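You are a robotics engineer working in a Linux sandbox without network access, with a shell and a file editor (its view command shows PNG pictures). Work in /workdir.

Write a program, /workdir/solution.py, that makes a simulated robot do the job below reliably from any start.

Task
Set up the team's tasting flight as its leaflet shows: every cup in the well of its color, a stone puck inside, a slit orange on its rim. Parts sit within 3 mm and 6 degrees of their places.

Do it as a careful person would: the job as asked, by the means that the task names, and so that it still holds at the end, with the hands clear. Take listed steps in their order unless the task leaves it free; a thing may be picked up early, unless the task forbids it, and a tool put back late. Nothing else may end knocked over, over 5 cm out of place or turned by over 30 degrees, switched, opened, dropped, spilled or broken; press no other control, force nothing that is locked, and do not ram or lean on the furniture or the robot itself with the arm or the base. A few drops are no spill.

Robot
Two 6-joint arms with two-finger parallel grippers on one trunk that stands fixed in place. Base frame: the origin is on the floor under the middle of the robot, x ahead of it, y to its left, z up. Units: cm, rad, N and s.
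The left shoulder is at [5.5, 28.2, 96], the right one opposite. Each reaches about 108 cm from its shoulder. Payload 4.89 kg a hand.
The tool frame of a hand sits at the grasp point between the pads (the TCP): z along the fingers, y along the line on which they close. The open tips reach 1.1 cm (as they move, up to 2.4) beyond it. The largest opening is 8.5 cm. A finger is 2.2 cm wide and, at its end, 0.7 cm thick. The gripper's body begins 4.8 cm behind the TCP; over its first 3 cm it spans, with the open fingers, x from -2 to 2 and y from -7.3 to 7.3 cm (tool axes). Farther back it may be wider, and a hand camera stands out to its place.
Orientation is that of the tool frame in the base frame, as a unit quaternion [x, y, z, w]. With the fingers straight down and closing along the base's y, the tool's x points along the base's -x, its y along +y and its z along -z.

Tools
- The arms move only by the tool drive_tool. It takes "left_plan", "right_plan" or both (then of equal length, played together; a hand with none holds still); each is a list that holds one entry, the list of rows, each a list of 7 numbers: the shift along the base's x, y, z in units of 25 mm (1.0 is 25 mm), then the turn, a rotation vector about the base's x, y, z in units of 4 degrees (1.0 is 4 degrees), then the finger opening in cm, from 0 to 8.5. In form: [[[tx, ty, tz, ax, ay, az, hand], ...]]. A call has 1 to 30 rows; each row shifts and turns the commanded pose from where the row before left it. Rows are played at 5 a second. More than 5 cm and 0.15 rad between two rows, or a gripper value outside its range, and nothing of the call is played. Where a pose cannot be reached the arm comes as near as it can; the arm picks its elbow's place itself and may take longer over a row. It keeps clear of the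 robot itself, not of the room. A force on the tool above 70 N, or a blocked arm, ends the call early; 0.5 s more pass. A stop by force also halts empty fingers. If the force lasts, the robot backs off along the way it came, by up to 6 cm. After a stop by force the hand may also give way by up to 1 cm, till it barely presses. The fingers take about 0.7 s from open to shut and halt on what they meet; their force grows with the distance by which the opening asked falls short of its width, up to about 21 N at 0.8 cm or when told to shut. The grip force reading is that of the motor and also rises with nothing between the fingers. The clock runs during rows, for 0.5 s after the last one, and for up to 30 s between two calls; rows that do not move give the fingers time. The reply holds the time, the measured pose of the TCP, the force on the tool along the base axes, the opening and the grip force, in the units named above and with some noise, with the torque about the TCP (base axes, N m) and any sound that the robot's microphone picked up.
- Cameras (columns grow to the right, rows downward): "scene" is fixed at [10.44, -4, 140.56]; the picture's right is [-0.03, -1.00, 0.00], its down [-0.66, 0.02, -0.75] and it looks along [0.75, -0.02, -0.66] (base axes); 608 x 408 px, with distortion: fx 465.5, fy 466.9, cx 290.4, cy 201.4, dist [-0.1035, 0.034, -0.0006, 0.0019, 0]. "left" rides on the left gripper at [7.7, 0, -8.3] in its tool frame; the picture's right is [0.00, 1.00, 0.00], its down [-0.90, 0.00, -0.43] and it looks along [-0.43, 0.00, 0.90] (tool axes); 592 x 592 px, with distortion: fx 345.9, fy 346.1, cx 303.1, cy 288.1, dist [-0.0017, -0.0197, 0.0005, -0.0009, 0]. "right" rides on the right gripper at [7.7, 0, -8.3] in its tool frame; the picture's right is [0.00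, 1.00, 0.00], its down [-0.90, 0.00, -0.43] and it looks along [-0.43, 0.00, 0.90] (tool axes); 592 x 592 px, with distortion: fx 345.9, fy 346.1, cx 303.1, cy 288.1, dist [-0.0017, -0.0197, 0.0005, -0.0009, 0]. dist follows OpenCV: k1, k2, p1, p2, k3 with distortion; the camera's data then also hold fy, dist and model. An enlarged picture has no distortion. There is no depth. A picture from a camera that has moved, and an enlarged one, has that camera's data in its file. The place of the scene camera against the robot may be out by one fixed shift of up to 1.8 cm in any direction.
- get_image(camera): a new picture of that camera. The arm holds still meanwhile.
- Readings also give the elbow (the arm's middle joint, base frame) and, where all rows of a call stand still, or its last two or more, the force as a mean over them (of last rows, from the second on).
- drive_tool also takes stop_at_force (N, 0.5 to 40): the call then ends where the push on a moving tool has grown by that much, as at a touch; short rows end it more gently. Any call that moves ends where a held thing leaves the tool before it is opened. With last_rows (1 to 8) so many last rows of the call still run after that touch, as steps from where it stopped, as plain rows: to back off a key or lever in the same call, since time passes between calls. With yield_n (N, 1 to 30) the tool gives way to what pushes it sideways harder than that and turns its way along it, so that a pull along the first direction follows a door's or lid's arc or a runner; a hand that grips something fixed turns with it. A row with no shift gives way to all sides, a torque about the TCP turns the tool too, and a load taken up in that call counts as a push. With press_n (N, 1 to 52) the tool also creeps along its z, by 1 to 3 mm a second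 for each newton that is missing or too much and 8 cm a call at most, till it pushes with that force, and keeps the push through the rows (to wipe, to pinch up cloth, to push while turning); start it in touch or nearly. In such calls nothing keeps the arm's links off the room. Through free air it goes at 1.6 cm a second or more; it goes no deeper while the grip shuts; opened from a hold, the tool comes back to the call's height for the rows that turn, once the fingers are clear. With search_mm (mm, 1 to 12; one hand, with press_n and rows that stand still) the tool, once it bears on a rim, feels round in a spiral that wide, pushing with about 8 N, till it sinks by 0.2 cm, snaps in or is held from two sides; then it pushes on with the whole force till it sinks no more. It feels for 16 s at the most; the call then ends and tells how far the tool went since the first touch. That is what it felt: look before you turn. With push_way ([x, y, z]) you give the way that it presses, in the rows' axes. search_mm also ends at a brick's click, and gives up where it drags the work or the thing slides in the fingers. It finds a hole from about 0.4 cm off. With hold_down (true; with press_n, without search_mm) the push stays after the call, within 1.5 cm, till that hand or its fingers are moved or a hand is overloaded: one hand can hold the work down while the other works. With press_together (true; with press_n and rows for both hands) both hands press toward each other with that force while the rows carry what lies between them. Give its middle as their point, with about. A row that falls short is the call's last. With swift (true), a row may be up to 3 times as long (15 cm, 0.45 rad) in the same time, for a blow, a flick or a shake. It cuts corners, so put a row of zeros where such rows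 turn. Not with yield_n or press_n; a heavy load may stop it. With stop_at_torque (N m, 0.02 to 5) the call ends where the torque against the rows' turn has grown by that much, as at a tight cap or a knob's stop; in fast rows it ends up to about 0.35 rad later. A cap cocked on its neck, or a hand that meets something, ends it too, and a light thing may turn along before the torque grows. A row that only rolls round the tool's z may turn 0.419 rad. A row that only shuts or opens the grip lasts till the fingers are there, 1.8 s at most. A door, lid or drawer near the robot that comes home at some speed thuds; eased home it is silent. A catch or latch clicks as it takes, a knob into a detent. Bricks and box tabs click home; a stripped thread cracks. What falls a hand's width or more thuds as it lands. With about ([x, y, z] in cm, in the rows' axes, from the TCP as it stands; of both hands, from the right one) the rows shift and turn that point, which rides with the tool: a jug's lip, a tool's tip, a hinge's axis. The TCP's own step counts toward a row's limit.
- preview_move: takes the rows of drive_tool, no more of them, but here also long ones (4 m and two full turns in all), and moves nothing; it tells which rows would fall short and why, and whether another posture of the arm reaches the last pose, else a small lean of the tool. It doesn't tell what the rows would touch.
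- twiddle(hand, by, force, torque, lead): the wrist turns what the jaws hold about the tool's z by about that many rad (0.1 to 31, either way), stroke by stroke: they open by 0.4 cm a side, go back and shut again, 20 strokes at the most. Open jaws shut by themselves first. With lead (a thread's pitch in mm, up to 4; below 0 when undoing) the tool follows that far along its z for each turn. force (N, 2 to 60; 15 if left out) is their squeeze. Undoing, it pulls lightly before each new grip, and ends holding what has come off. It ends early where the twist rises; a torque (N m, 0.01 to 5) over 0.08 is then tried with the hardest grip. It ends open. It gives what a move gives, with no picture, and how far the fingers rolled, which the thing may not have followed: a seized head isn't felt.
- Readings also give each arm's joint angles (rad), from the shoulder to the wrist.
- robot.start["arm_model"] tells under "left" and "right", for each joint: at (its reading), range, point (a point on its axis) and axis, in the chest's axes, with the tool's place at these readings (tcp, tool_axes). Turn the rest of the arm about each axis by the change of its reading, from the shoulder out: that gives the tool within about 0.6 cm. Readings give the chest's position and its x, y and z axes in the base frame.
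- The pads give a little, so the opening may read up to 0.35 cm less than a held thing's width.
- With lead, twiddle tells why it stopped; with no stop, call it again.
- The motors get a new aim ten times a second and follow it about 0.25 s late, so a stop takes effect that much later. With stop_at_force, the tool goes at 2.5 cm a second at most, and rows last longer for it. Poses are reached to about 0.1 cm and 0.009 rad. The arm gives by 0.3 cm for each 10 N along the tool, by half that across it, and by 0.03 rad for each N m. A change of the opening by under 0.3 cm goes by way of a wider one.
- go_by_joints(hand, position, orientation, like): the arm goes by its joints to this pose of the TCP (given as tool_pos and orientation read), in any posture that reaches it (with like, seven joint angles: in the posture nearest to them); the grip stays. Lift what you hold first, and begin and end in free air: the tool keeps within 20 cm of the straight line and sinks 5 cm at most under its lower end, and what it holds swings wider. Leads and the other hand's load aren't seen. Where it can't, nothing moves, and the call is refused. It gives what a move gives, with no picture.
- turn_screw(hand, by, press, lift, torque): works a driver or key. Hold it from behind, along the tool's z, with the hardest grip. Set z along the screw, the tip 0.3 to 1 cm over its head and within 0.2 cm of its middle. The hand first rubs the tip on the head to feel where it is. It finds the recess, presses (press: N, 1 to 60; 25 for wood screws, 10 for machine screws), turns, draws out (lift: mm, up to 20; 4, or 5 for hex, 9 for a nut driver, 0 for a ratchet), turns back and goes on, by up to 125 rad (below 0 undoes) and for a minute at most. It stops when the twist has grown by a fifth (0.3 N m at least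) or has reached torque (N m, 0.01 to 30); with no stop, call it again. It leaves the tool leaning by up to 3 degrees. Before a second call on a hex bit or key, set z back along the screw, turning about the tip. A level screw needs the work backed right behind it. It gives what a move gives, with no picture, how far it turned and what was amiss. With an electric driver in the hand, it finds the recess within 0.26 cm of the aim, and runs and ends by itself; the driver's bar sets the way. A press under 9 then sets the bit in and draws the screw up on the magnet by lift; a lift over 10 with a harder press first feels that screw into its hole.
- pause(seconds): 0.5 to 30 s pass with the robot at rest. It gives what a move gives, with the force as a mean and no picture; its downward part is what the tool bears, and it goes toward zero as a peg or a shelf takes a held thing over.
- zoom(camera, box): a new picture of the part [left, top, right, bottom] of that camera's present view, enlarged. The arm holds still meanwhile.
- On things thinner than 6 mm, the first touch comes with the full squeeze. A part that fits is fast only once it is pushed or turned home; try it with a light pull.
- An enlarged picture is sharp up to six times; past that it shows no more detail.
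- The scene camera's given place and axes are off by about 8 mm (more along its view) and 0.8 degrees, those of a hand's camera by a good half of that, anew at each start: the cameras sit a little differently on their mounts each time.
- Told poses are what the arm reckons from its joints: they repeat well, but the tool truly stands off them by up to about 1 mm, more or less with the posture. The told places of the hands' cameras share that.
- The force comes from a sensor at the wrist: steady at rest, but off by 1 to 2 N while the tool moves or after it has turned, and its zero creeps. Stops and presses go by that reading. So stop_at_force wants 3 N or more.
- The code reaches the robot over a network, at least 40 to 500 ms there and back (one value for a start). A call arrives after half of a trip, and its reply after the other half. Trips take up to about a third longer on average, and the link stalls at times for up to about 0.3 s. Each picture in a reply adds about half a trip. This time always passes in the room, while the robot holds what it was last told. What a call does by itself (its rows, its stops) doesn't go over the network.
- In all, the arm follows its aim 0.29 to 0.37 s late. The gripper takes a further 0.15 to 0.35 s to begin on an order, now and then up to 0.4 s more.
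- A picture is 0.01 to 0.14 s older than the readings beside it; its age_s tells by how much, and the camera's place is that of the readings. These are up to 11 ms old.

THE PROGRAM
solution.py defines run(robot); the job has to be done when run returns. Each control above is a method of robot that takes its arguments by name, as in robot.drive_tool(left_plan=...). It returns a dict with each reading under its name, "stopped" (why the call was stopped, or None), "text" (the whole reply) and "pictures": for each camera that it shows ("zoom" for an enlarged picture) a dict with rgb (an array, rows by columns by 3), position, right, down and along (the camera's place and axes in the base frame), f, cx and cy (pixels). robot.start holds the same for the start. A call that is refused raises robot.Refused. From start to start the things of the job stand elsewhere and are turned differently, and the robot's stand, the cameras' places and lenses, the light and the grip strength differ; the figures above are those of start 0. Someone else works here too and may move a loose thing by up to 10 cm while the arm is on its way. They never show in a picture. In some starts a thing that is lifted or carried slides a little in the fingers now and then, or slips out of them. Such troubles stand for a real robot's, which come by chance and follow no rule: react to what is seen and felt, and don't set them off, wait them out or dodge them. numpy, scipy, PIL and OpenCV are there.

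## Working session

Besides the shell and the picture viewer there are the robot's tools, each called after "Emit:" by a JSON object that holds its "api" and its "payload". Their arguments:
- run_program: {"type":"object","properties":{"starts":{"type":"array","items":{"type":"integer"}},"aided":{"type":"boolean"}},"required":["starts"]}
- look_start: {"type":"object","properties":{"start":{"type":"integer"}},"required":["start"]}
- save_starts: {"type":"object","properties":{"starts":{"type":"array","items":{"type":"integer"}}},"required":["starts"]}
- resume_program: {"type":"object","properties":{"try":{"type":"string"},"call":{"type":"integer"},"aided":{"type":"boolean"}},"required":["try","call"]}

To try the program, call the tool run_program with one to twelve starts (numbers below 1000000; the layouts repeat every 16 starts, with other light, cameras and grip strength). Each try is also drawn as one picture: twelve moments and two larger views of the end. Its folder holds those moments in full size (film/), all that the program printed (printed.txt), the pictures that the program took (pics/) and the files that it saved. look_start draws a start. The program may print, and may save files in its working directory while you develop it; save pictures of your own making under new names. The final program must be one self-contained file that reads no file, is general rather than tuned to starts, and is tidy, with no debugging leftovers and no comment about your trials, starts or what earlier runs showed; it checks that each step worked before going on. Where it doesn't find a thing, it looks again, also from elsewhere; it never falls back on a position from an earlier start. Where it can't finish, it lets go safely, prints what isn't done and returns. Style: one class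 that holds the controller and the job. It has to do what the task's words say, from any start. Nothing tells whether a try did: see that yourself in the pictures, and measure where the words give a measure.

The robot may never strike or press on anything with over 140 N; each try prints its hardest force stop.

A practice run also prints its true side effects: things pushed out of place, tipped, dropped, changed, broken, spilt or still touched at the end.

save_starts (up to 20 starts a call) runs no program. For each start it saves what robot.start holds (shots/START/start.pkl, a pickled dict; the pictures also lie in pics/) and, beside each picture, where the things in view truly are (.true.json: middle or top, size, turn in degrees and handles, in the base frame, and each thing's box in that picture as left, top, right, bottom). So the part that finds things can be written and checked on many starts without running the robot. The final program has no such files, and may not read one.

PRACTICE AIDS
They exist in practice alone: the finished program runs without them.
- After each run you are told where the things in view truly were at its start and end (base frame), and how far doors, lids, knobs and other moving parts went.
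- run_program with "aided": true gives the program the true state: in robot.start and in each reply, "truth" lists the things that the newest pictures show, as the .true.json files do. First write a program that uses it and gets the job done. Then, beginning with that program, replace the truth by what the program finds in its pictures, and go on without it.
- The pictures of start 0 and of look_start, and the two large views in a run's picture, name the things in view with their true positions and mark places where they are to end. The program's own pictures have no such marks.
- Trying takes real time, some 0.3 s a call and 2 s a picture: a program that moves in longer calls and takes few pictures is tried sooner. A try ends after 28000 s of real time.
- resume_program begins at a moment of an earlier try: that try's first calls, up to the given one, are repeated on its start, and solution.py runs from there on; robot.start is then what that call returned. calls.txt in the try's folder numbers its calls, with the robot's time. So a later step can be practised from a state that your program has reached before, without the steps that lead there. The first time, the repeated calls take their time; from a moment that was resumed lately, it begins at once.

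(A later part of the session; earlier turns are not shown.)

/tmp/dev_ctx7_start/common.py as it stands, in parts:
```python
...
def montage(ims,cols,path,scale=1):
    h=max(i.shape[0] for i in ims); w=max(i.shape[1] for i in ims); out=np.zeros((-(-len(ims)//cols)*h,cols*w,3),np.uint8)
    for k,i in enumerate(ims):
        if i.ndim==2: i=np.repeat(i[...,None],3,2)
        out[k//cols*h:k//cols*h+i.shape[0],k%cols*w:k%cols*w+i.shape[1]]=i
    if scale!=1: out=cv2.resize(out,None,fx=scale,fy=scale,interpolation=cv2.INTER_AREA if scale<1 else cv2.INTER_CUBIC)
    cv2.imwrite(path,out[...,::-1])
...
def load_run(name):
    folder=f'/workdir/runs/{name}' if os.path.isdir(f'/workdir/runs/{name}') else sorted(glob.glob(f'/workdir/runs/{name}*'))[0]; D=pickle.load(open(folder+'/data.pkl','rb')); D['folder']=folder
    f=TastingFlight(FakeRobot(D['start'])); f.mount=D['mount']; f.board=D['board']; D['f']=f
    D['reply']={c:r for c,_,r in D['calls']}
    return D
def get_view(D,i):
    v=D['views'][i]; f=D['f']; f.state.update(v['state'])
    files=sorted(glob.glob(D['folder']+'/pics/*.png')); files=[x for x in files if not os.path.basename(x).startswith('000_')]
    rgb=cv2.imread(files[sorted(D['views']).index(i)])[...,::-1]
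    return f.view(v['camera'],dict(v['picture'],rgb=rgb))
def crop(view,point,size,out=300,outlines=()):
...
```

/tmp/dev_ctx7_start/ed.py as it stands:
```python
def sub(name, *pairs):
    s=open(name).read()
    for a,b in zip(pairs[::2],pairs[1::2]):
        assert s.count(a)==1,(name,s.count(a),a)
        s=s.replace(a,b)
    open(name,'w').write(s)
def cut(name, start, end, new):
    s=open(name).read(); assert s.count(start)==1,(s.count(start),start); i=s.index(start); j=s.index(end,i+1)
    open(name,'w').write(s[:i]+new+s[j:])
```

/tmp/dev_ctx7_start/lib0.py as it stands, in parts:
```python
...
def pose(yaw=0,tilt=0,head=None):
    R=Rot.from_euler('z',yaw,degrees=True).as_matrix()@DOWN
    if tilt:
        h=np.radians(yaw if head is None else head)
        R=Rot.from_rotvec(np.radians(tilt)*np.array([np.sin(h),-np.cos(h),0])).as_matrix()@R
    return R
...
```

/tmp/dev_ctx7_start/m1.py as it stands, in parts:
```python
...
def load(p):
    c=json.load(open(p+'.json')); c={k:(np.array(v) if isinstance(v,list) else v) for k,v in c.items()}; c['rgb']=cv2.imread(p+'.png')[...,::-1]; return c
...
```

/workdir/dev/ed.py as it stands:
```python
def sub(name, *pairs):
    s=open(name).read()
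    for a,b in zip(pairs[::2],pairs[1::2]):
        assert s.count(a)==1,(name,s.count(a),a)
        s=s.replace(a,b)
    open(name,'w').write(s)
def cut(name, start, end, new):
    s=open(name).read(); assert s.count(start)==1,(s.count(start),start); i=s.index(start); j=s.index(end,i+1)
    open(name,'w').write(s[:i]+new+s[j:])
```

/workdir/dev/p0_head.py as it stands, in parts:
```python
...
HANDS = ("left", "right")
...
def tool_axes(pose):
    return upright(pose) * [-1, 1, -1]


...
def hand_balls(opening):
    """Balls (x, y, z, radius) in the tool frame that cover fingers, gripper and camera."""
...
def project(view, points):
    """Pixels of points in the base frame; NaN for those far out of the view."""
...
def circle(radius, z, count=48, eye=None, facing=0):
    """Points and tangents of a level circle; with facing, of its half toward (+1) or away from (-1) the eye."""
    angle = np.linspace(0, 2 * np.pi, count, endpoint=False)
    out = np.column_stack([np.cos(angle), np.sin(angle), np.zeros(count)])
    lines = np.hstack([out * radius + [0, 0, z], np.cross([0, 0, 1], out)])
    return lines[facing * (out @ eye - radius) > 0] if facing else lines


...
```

```bash
cd /workdir; for n in 114 118 ; do echo == $n; grep -E "DROP|ODD|fallen|shove|touch|TROUBLE" runs/029_start$n/trace.txt | sed -n '/DROP/,$p' | cut -c1-210 | sed 's/array//g; s/  */ /g' | head -36; done
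```

```text
== 114
DROP orange call 206 row 4
 TROUBLE the right hand did not arrive (the held thing left the tool)
 fallen [ 91.72 -24.43 74. ] [(0.78, 'orange', ([ 85.63, -28.89, 75.8 , 19.94, 0. ])), (0.76, 'orange', ([ 85.62, -28.89, 75.8 , 20.03, 0. ])), (0.47, 'slice', ([ 82.83, -28.74, 75.
ODD 
DROP orange call 285 row 4
 TROUBLE the right hand did not arrive (the held thing left the tool)
 fallen [ 74.76 -16.63 74. ] [(0.81, 'orange', ([ 75.64, -23.6 , 75.8 , -0.55, 0. ])), (0.53, 'orange', ([ 68.39, -17.4 , 75.76, 121.63, -15.83])), (0.53, 'orange', ([ 68.42, -18.22, 74
 fallen [ 91.72 -24.43 74. ] [(0.81, 'orange', ([ 75.64, -23.6 , 75.8 , -0.55, 0. ])), (0.78, 'orange', ([ 85.63, -28.88, 75.8 , 19.95, 0. ])), (0.76, 'orange', ([ 85.63, -28.88, 75
ODD 
 shove orange [ 85.63 -28.88 75.8 19.95 0. ] [7.07 7.07 0. ]
 touch -0.11
 TROUBLE a fallen orange had to be drawn clear
 fallen [ 87.42 -25.82 74. ] [(0.89, 'slice', ([ 86.92, -24.08, 74.35, 225.17, 90. ])), (0.85, 'slice', ([ 86.93, -24.08, 74.35, 225.17, 90. ])), (0.57, 'orange', ([ 87.04, -23.75, 74.6
 fallen [ 74.76 -16.63 74. ] [(0.89, 'slice', ([ 86.92, -24.08, 74.35, 225.17, 90. ])), (0.79, 'orange', ([ 75.66, -23.59, 75.8 , -0.7 , 0. ])), (0.62, 'slice', ([ 64.75, -8.11, 80.8
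ODD b[18.47 5.8 0.3 ] y-45.0 t90
 shove slice [ 86.92 -24.08 74.35 225.17 90. ] [0. 4. 0.]
 touch -0.04
 TROUBLE a fallen orange had to be drawn clear
 fallen [ 88.84 -18.46 74. ] [(0.97, 'slice', ([ 86.97, -20.14, 74.35, 225.33, 90. ])), (0.93, 'slice', ([ 86.97, -20.14, 74.35, 225.33, 90. ])), (0.89, 'slice', ([ 86.97, -20.14, 74.35
 fallen [ 87.42 -25.82 74. ] [(0.97, 'slice', ([ 86.97, -20.13, 74.35, 225.33, 90. ])), (0.97, 'slice', ([ 86.97, -20.14, 74.35, 225.33, 90. ])), (0.9, 'slice', ([ 86.97, -20.13, 74.35,
 fallen [ 94.09 -28.97 74. ] [(0.97, 'slice', ([ 86.97, -20.13, 74.35, 225.33, 90. ])), (0.97, 'slice', ([ 86.99, -20.12, 74.35, 225.09, 90. ])), (0.49, 'slice', ([ 86.14, -29.08, 75.55
 fallen [ 81.36 -16.24 74. ] [(0.97, 'slice', ([ 86.97, -20.13, 74.35, 225.33, 90. ])), (0.96, 'slice', ([ 87. , -20.16, 74.35, 225.09, 90. ])), (0.89, 'slice', ([ 87. , -20.15, 74.35
ODD b[15.72 8.53 0.3 ] y-45.0 t90
 touch 0.01
 shove orange [ 75.65 -23.6 75.8 -0.7 0. ] [-10. 0. 0.]
 touch 0.81
 TROUBLE a fallen orange had to be drawn clear
 fallen [ 79.04 -24.37 74. ] [(0.84, 'orange', ([ 75.62, -23.55, 75.8 , -0.47, 0. ])), (0.53, 'orange', ([ 69. , -30.08, 74.5 , 38.65, 0. ])), (0.53, 'slice', ([ 77.01, -26.61, 75.
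ODD 
 shove orange [ 75.62 -23.55 75.8 -0.47 0. ] [-10. 0. 0.]
 touch 1.19
 TROUBLE a fallen orange had to be drawn clear
 fallen [ 70.73 -22.65 74. ] [(0.81, 'orange', ([ 75.65, -23.56, 75.8 , -0.31, 0. ])), (0.54, 'slice', ([ 78.31, -27.9 , 75.55, 224.78, 90. ])), (0.5, 'orange', ([ 71.73, -33.53, 74.5
ODD 
 shove orange [ 75.65 -23.56 75.8 -0.31 0. ] [-10. 0. 0.]
 touch 1.31
== 118
DROP orange call 268 row 0
 TROUBLE the right hand did not arrive (the held thing left the tool)
 fallen [ 80.79 -29.49 74. ] [(0.86, 'orange', ([ 81.29, -37.78, 75.2 , 41.06, 0. ])), (0.57, 'slice', ([ 77.15, -26.69, 75.55, 224.78, 90. ])), (0.53, 'slice', ([ 82.91, -28.88, 75.9
ODD b[24.19 -9.35 2.6 ] y42.0 t0
DROP orange call 345 row 4
 TROUBLE the right hand did not arrive (the held thing left the tool)
 fallen [ 71.6 -13.58 74. ] [(0.87, 'slice', ([ 71.88, -19.77, 76.15, 341.97, 90. ])), (0.86, 'slice', ([ 71.88, -19.78, 76.15, 341.89, 90. ])), (0.63, 'slice', ([ 65.2 , -7.89, 74.85
ODD b[ 3.61 -3.93 2.1 ] y72.0 t90
 shove slice [ 71.88 -19.77 76.15 341.97 90. ] [-10. 0. 0.]
 touch -0.04
 TROUBLE a fallen orange had to be drawn clear
 fallen [ 70.36 -14.95 74. ] [(0.68, 'slice', ([ 69.13, -19.89, 74.95, 4.64, 90. ])), (0.58, 'slice', ([ 68.79, -19.82, 74.47, 11.89, 72.5 ])), (0.55, 'slice', ([ 78.31, -24.49, 76.15
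ODD b[ 1.97 -6.25 1.2 ] y93.0 t110
 shove slice [ 69.13 -19.89 74.95 4.64 90. ] [-7. 0. 0.]
 touch 0.57
 TROUBLE a fallen orange had to be drawn clear
 fallen [ 66.31 -16.3 74. ] [(0.78, 'slice', ([ 69.2 , -19.94, 74.95, 1.09, 90. ])), (0.59, 'slice', ([ 65.44, -14.77, 75.55, 224.83, 70.21])), (0.52, 'slice', ([ 58.82, -8.31, 75.55
ODD b[ 2. -6.24 1.1 ] y93.0 t110
 shove slice [ 69.2 -19.94 74.95 1.09 90. ] [-7. 0. 0.]
 touch 0.62
 TROUBLE a fallen orange had to be drawn clear
 fallen [ 66.29 -16.09 74. ] [(0.79, 'slice', ([ 69.03, -19.91, 74.98, 7.34, 82.71])), (0.56, 'slice', ([ 65.43, -14.97, 75.55, 224.7 , 90. ])), (0.51, 'slice', ([ 58.78, -8.28, 75.55
ODD b[ 1.93 -6.32 1.1 ] y93.0 t110
 shove slice [ 69.03 -19.91 74.98 7.34 82.71] [-7. 0. 0.]
 touch 0.09
 TROUBLE a fallen orange had to be drawn clear
ODD b[ 1.91 -6.46 1.1 ] y95.0 t110
```

```bash
cd /workdir; python3 - <<'E'
import pickle,glob,os
for n in (114,118,116,120,136,137,133):
    D=pickle.load(open(f'runs/029_start{n}/data.pkl','rb')); files=sorted(glob.glob(f'runs/029_start{n}/pics/*.png'))
    print(n,len(D['views']),len(files)-3,[os.path.basename(x) for x in files[3:5]+files[-2:]],sorted(D['views'])[:2],sorted(D['views'])[-2:])
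E
cat runs/029_start114/pics/004_scene.json; echo; for n in 116 120 136 137 133; do echo == $n; grep -E "DROP|ODD b|shove|TROUBLE" runs/029_start$n/trace.txt | cut -c1-130 | sed 's/array//g; s/  */ /g' | grep -v "drawn clear" | uniq | head -24; done
```

```text
114 235 235 ['003_scene.png', '005_left.png', '737_right.png', '739_right.png'] [3, 5] [680, 682]
118 170 170 ['003_scene.png', '005_left.png', '560_right.png', '562_right.png'] [3, 5] [510, 512]
116 461 461 ['003_scene.png', '005_left.png', '995_right.png', '998_right.png'] [3, 5] [1372, 1374]
120 330 330 ['003_scene.png', '005_left.png', '909_right.png', '911_right.png'] [3, 5] [842, 844]
136 273 273 ['003_scene.png', '005_left.png', '856_right.png', '858_right.png'] [3, 5] [796, 798]
137 273 273 ['003_scene.png', '005_left.png', '742_right.png', '744_right.png'] [3, 5] [679, 681]
133 349 349 ['003_scene.png', '005_left.png', '916_right.png', '918_right.png'] [3, 5] [860, 862]

== 116
DROP orange call 205 row 3
 TROUBLE the right hand did not arrive (the held thing left the tool)
 shove orange [ 85.02 -28.72 75.8 30.86 0. ] [7.07 7.07 0. ]
 shove orange [ 85.02 -28.74 75.8 31.09 0. ] [7.07 7.07 0. ]
 TROUBLE the puck does not come to the middle of its cup
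 TROUBLE the slice is not between the fingers
DROP orange call 867 row 1
 TROUBLE the right hand did not arrive (the held thing left the tool)
ODD b[25.26 15.2 1.4 ] y16.0 t0
 shove orange [ 85.05 -28.69 75.8 31.02 0. ] [7.07 7.07 0. ]
 shove orange [ 85.04 -28.74 75.8 30.94 0. ] [7.07 7.07 0. ]
 shove orange [ 85.03 -28.74 75.8 30.78 0. ] [7.07 7.07 0. ]
 shove orange [ 85.04 -28.75 75.8 31.09 0. ] [7.07 7.07 0. ]
 shove orange [ 85.04 -28.74 75.8 31.17 0. ] [7.07 7.07 0. ]
 shove orange [ 85.06 -28.71 75.8 31.09 0. ] [7.07 7.07 0. ]
ODD b[20.95 4.23 2.7 ] y32.0 t36
 shove orange [ 87.79 -26.25 75.62 32.01 -8.96] [0. 7. 0.]
 TROUBLE the fingers cannot get at the orange
ODD b[20.96 4.21 2.7 ] y32.0 t36
 shove orange [ 87.81 -26.24 75.61 32.16 -13.33] [0. 7. 0.]
 TROUBLE the fingers cannot get at the orange
ODD b[20.95 4.24 2.7 ] y32.0 t36
 shove orange [ 87.84 -26.25 75.63 32.09 -5.83] [0. 7. 0.]
 TROUBLE the fingers cannot get at the orange
== 120
DROP orange call 218 row 4
 TROUBLE the right hand did not arrive (the held thing left the tool)
ODD b[9.62 7.78 1.4 ] y-152.0 t171
DROP orange call 352 row 0
 TROUBLE the right hand did not arrive (the held thing left the tool)
ODD b[9.58 7.81 1.4 ] y-152.0 t171; b[27.74 -9.81 1.5 ] y48.0 t90
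 TROUBLE no orange is found within reach
ODD b[9.56 7.82 1.4 ] y-152.0 t171
 TROUBLE no orange is found within reach
ODD b[9.57 7.79 1.4 ] y-152.0 t171
 TROUBLE no orange is found within reach
ODD b[9.61 7.79 1.4 ] y-152.0 t171
 TROUBLE no orange is found within reach
ODD b[9.59 7.78 1.4 ] y-152.0 t171
 TROUBLE no orange is found within reach
ODD b[9.58 7.8 1.4 ] y-152.0 t171
== 136
 TROUBLE the cup is not where it should be
 TROUBLE the cup did not come up
 TROUBLE the left hand did not arrive (stopped in row 10 (left hand): the held thing left the tool; the commanded pose is now the
 TROUBLE the puck did not come up
DROP orange call 367 row 3
 TROUBLE the right hand did not arrive (the held thing left the tool)
ODD b[15.39 -2.87 7. ] y4.0 t59
 TROUBLE no orange is found within reach
ODD b[12.18 -1.58 2.1 ] y57.0 t90
 shove slice [ 82.9 -21.07 76.15 327.3 90. ] [-9.66 -2.59 0. ]
ODD b[12.46 -1.72 2.1 ] y51.0 t90
DROP slice call 612 row 8
 TROUBLE the right hand did not arrive (the held thing left the tool)
ODD b[-15.74 -5.59 1.2 ] y131.0 t135
 shove slice [60.09 -2.64 75.55 40.7 90. ] [-7. 0. 0.]
ODD b[-15.8 -5.68 1.2 ] y132.0 t131
 shove slice [ 60.16 -2.56 75.45 42.03 103.54] [-7. 0. 0.]
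ODD b[-15.88 -5.87 0.3 ] y133.0 t90
 shove slice [59.98 -2.54 74.35 45.08 90. ] [-7. 0. 0.]
ODD b[-20.84 -10.97 0.3 ] y133.0 t90
 TROUBLE the orange is not where it should be
ODD b[ 7.26 -11.17 0.3 ] y0.0 t90
== 137
DROP orange call 224 row 2
 TROUBLE the right hand did not arrive (the held thing left the tool)
DROP orange call 304 row 6
 TROUBLE the right hand did not arrive (the held thing left the tool)
 TROUBLE no orange is found within reach
== 133
DROP cup call 32 row 1
 TROUBLE the right hand did not arrive (the held thing left the tool)
ODD b[22.76 27.64 2.6 ] y24.0 t90
 TROUBLE no cup is found within reach
ODD b[22.84 27.59 2.6 ] y24.0 t90
 TROUBLE no cup is found within reach
ODD b[22.82 27.6 2.6 ] y24.0 t90
 TROUBLE no cup is found within reach
ODD b[22.76 27.64 2.6 ] y24.0 t90
 TROUBLE no cup is found within reach
ODD b[22.77 27.62 2.6 ] y24.0 t90
 TROUBLE no cup is found within reach
ODD b[22.78 27.62 2.6 ] y24.0 t90
 TROUBLE the puck is not where it should be
ODD b[22.77 27.64 2.6 ] y24.0 t90
ODD b[22.8 27.61 2.6 ] y24.0 t90cat: runs/029_start114/pics/004_scene.json: No such file or directory
```

```bash
cd /workdir/dev; python3 - <<'E'
from ed import *
sub('common.py',"files=sorted(glob.glob(D['folder']+'/pics/*.png'));","files=sorted(glob.glob(D['folder']+'/pics/*.png'),key=lambda x:int(os.path.basename(x).split('_')[0]));")
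E
cat > t77.py <<'E'
from common import *
def best_views(D,point,lo,hi,n=3):
    out=[]
    for i in sorted(D['views']):
        v=D['views'][i]
        if not lo<=i<=hi or v['camera'] not in HANDS: continue
        p=v['picture']; d=np.array(point)-p['position']; dist=np.linalg.norm(d)
        if d@p['along']/dist>0.9 and dist>15: out.append((dist+20*(1-d@p['along']/dist),i))
    picked=[]
    for _,i in sorted(out):
        if all(np.linalg.norm(np.array(D['views'][i]['picture']['position'])-D['views'][j]['picture']['position'])>8 for j in picked): picked.append(i)
    return picked[:n]
if __name__=='__main__':
    ims=[]
    for n,pt,lo,hi in ((114,(75.6,-23.6,77.2),560,700),(116,(85,-28.7,77.2),205,420),(118,(67.5,-20,75.1),400,520),(120,(86.6,-11.9,75.4),500,800),(137,(68.7,-10.1,77.2),304,600),(136,(71.5,-23.6,74.3),740,800)):
        D=load_run(f'029_start{n}'); ids=best_views(D,pt,lo,hi); print(n,ids)
        row=[crop(get_view(D,i),pt,15,220) for i in ids]; ims+=row+[np.zeros((220,220,3),np.uint8)]*(3-len(row))
    montage(ims,6,'/tmp/a.png')
E
python3 t77.py
```

```text
114 [624, 644, 652]
116 [317, 234, 236]
118 [418, 400, 408]
120 [666, 602, 794]
137 [410, 325, 348]
136 [774, 759]
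```

View /tmp/a.png

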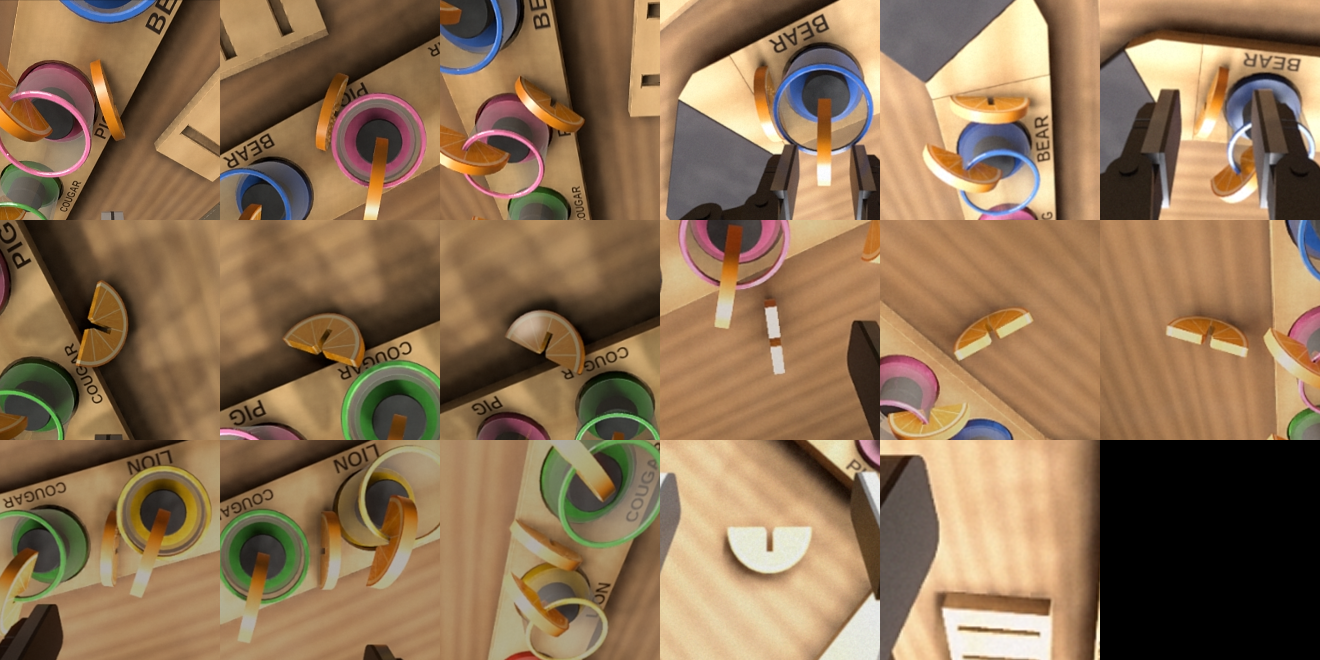

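```bash
cd /workdir; awk '/shove orange/{c++} c>=1' runs/029_start116/trace.txt | grep -vE "fallen \[|  well |pucks|cup 0\.|colors|rack|spot" | cut -c1-150 | sed 's/  */ /g' | awk '/inspect [0-3]/{skip=1} /inspect 4|TROUBLE|take|survey/{skip=0} !skip' | grep -v "^ fit.* rim\|^ fit.* orange" | head -60
```

```text
 shove orange [ 85.02 -28.72 75.8 30.86 0. ] [7.07 7.07 0. ]
 call 280 STOP the force on the tool changed by as much as was asked; the c [ 84.91 -28.89 82.04 50.05 7.85] F[ 0. 0.8 -0.4] gap 0.0
 touch 1.02
 TROUBLE a fallen orange had to be drawn clear
survey call 285 t553
 inspect 4 [0.11 0.16 0. 0. 0. ] [-0.21 0.45 0. 10.34 0. ] 0.82
 fit 306 puck [ 82.65 -25.67 76.3 0. 0. ] d[-0.02 0.14 0. 0. 0. ] 1.00/0.86
 puck lies flat [-0.02 0.14 1.4 0. 0. ]
 fit 308 loose [ 85.02 -28.74 75.8 31.09 0. ] d[-0.01 0.02 0. 1.09 0. ] 0.78/0.87
 fit 308 loose [ 85.02 -28.73 75.84 30.91 1.56] d[-0.01 0.02 0.04 0.91 1.56] 0.76/0.87
 fit 308 loose [ 79.65 -29.93 75.2 135.19 0. ] d[ 0.57 -0.05 0. -2.81 0. ] 0.58/0.98
 fit 308 loose [ 79.67 -29.97 75.21 134.61 3.54] d[ 0.53 -0.03 0.01 -3.39 3.54] 0.59/0.98
 fit 310 slice [ 82.74 -25.72 80.85 87.81 90. ] d[ 0.03 0.1 0. -0.19 0. ] 0.62/0.78
 fit 310 slice [ 82.65 -25.73 80.96 96.12 113.23] d[ 0.01 0.19 0.11 8.12 23.23] 0.63/0.69
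 fit 308 slice [ 82.63 -28.44 75.55 85.23 90. ] d[-0.09 -0.01 0. 5.23 0. ] 0.50/0.80
 fit 308 slice [ 82.66 -28.42 75.74 84.58 93.65] d[-0.07 -0.03 0.19 4.58 3.65] 0.50/0.81
 fit 308 slice [ 79.78 -29.37 75.55 225.25 90. ] d[-0.08 -0.17 0. 1.25 0. ] 0.50/0.87
 fit 308 slice [ 79.77 -29.37 75.47 225.15 86.35] d[-0.07 -0.18 -0.08 1.15 -3.65] 0.50/0.87
 fit 308 loose [ 85.27 -28.93 74.6 29.06 0. ] d[-0.41 0.03 0. -0.94 0. ] 0.57/0.85
 fit 308 loose [ 84.77 -28.61 75.18 37.37 -3.12] d[-0.68 0.56 0.58 7.37 -3.12] 0.60/0.79
 fit 308 slice [ 88.56 -29.89 75.55 343.77 90. ] d[-0.09 0.04 0. -0.23 0. ] 0.41/0.97
 fit 308 slice [ 88.56 -29.7 75.42 343.9 77.4 ] d[ -0.15 0.22 -0.13 -0.1 -12.6 ] 0.40/0.97
 fit 310 loose [ 85.67 -24.6 74. 137.45 0. ] d[-0.21 -0.12 0. -0.55 0. ] 0.60/0.69
 fit 310 loose [ 85.61 -24.43 73.61 136.28 -3.85] d[-0.05 -0.2 -0.39 -1.72 -3.85] 0.61/0.71
survey done call 312 board [ 70.67 -14.1 -44.96] c0 p0 c1 o1 p1 c2 o2 p2 c3 o3 p3 c4 o p4 o
ODD 
take orange call 312 t595 right lean -0 cost 0.0 [ 84.91 -24.93 79. 20.37 0. ] -> [ 85.11 -25.38 79. 10.04 0. ]
 fingers 0.3: gap 0.63 grip 20.0 F[ 1. -0.3 -0.2]
 call 323 STOP the force on the tool changed by as much as was asked; the c [ 85.19 -25.35 83.13 9.87 -0.32] F[ 0.3 -0.7 0.9] gap 0.63
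 left 0 -0.02
 fingers 2.4: gap 2.41 grip 0.1 F[ 0.7 -0.6 -0.4]
 shove orange [ 85.02 -28.74 75.8 31.09 0. ] [7.07 7.07 0. ]
 call 330 STOP the force on the tool changed by as much as was asked; the c [ 85.02 -28.89 81.76 50.05 7.85] F[-0.3 0.1 -0.2] gap 0.0
 touch 0.74
 TROUBLE a fallen orange had to be drawn clear
survey call 335 t660
 inspect 4 [0.12 0.14 0. 0. 0. ] [-0.11 0.24 0. 15.53 0. ] 0.83
 fit 356 puck [ 82.78 -25.64 76.3 0. 0. ] d[0.08 0.2 0. 0. 0. ] 1.00/0.84
 puck lies flat [0.08 0.2 1.4 0. 0. ]
 fit 358 loose [ 85.02 -28.74 75.8 30.94 0. ] d[ 0.17 -0.04 0. 0.94 0. ] 0.78/0.85
 fit 358 loose [ 85.03 -28.74 75.83 30.94 0.83] d[ 0.19 -0.05 0.03 0.94 0.83] 0.78/0.85
 fit 358 loose [ 79.64 -29.93 75.2 134.72 0. ] d[ 0.62 -0.07 0. -3.28 0. ] 0.57/0.98
 fit 358 loose [ 80.02 -30.31 75.21 133.47 9.27] d[ 0.08 -0.04 0.01 -4.53 9.27] 0.53/0.97
 fit 360 slice [ 82.79 -25.75 80.85 89.06 90. ] d[0.04 0.06 0. 1.06 0. ] 0.62/0.73
 fit 360 slice [ 82.7 -25.75 80.97 95.47 113.54] d[ 0.03 0.15 0.12 7.47 23.54] 0.60/0.68
 fit 358 slice [ 82.72 -28.51 75.55 89.12 90. ] d[ 0.07 -0.08 0. -6.88 0. ] 0.44/0.81
 fit 358 slice [ 82.74 -28.56 75.84 90.87 104.17] d[ 0.02 -0.09 0.29 -5.13 14.17] 0.43/0.79
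 fit 358 slice [ 88.56 -29.96 75.55 343.92 90. ] d[-0.09 0.01 0. -0.08 0. ] 0.41/0.97
 fit 358 slice [ 88.55 -29.73 75.43 344.23 77.29] d[ -0.17 0.22 -0.12 0.23 -12.71] 0.40/0.97
 fit 358 slice [ 79.99 -29.56 75.55 225.02 90. ] d[0.02 0.22 0. 1.02 0. ] 0.50/0.87
 fit 358 slice [ 80.01 -29.58 75.49 225.02 86.88] d[ 0.02 0.24 -0.06 1.02 -3.12] 0.48/0.87
 fit 358 loose [ 85.4 -28.72 75.2 32.25 0. ] d[-0.4 -0.12 0. -3.75 0. ] 0.52/0.85
 fit 358 loose [ 85.07 -28.71 75.84 31.05 8.54] d[-0.66 0.08 0.64 -4.95 8.54] 0.73/0.86
 fit 360 loose [ 85.6 -24.76 74. 143.45 0. ] d[-0.22 0.05 0. -0.55 0. ] 0.53/0.66
 fit 360 loose [ 85.68 -24.82 74.06 142.39 -5.42] d[-0.32 0.05 0.06 -1.61 -5.42] 0.55/0.67
survey done call 362 board [ 70.68 -14.11 -44.92] c0 p0 c1 o1 p1 c2 o2 p2 c3 o3 p3 c4 o p4 o
ODD 
 fit 364 puck [ 82.77 -25.63 76.3 0. 0. ] d[0.08 0.19 0. 0. 0. ] 0.88/1.00
 puck lies flat [-0.08 -0.19 0. ]
 call 368 STOP the force on the tool changed by as much as was asked; the c [ 82.79 -25.75 83.78 -9.76 -0.1 ] F[-1.2 -0.1 1.6] gap 0.0
```

```bash
cd /workdir; grep -h -B6 "TROUBLE the hand met" runs/029_start115/trace.txt runs/022_start103/trace.txt runs/028_start128/trace.txt | cut -c1-190 | sed 's/  */ /g; s/the force on the tool changed by as much as was asked; the c//'; grep -c "met something" runs/02*/trace.txt | grep -v ":0"; cd dev; cat > t78.py <<'E'
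from common import *
D=load_run('029_start116'); f=D['f']; ims=[]
for i in (236,283):
    i=min(D['views'],key=lambda j:abs(j-i)); v=get_view(D,i); pose=f.pose(v.camera); op=f.state[v.camera+'_finger_gap']; print(i,op)
    im=cv2.resize(v.rgb,None,fx=2,fy=2,interpolation=cv2.INTER_CUBIC); im=np.uint8(255*(im/255.)**0.6)
    for x,y,z,r in hand_balls(op):
        c=pose[:3]+tool_axes(pose)@[x,y,z]; u=project(v,c)
        if np.isfinite(u).all() and r<2: cv2.circle(im,tuple(np.int32(2*u+.5)),int(2*v.focal[0]*r/((c-v.position)@v.axes[:,2])),(0,255,255),1)
    ims.append(im[500:1184,250:950])
montage(ims,2,'/tmp/a.png')
E
python3 t78.py
```

```text
 fit 167 rim [81.36 -3.6 74.9 20. 0. ] d[ 0. -0.02 0. 0. 0. ] 0.98/1.00
 fit 167 puck [81.4 -3.52 76.3 20. 0. ] d[0.06 0.06 0. 0. 0. ] 0.85/1.00
 puck lies flat [-0.04 -0.08 0. ]
take puck call 167 t396 right lean -0 cost 0.1 [ 55.62 7.75 74. 320. 0. ] -> [ 87.35 -9.41 80.25 300. 0. ]
 fit 169 puck [ 55.7 7.72 74. 320. 0. ] d[0.08 0.03 0. 0. 0. ] 1.00/1.00
 call 171 STOP  [ 55.68 7.72 77.06 -39.77 -0.15] F[ 0.2 -0.1 1.5] gap 5.44
 TROUBLE the hand met something over the puck
--
 slots 0.47 0.64 0.49 0.52 0.58
survey done call 54 board [ 74.29 -10.61 -45.16] c c c c c p p p p p o o o o
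take cup call 54 t118 left lean 20 cost 0.8 [ 90.55 -2.49 74. 340. 0. ] -> [ 62.45 1.3 74.9 340. 0. ]
 fit 57 cup [ 90.6 -2.52 74. 340. 0. ] d[ 0.06 -0.01 0. 0. 0. ] 0.93/1.00
 call 59 STOP  [ 90.74 -2.46 80.82 -19.84 19.96] F[0. 0.3 0.8] gap 8.52
 call 60 STOP  [ 90.69 -2.45 80.8 -19.84 19.96] F[-0.8 -0.6 0.7] gap 8.52
 TROUBLE the hand met something over the cup
--
TROUBLE the left hand did not arrive (the held thing left the tool)
 fingers 6.4: gap 6.39 grip 0.1 F[ 0.1 -0.6 0.4]
FELL cup from b[-8.6 6.12 0. ] b[-9.41 9.01 2.8 ] t0
take cup call 79 t174 right lean -0 cost 0.2 [ 81.86 1.36 74. 300. 0. ] -> [ 86.07 -22.5 74.9 290. 0. ]
 fit 81 cup [ 81.85 1.42 74. 300. 0. ] d[-0.06 0.02 0. 0. 0. ] 0.96/1.00
 call 83 STOP  [ 81.84 1.44 80.26 -60.26 -0.3 ] F[-0.2 0.9 1.6] gap 8.47
TROUBLE the hand met something over the cup
runs/022_start103/trace.txt:1
runs/022_start108/trace.txt:7
runs/027_start120/trace.txt:1
runs/028_start128/trace.txt:1
runs/029_start115/trace.txt:1
236 2.81
284 0.0
```

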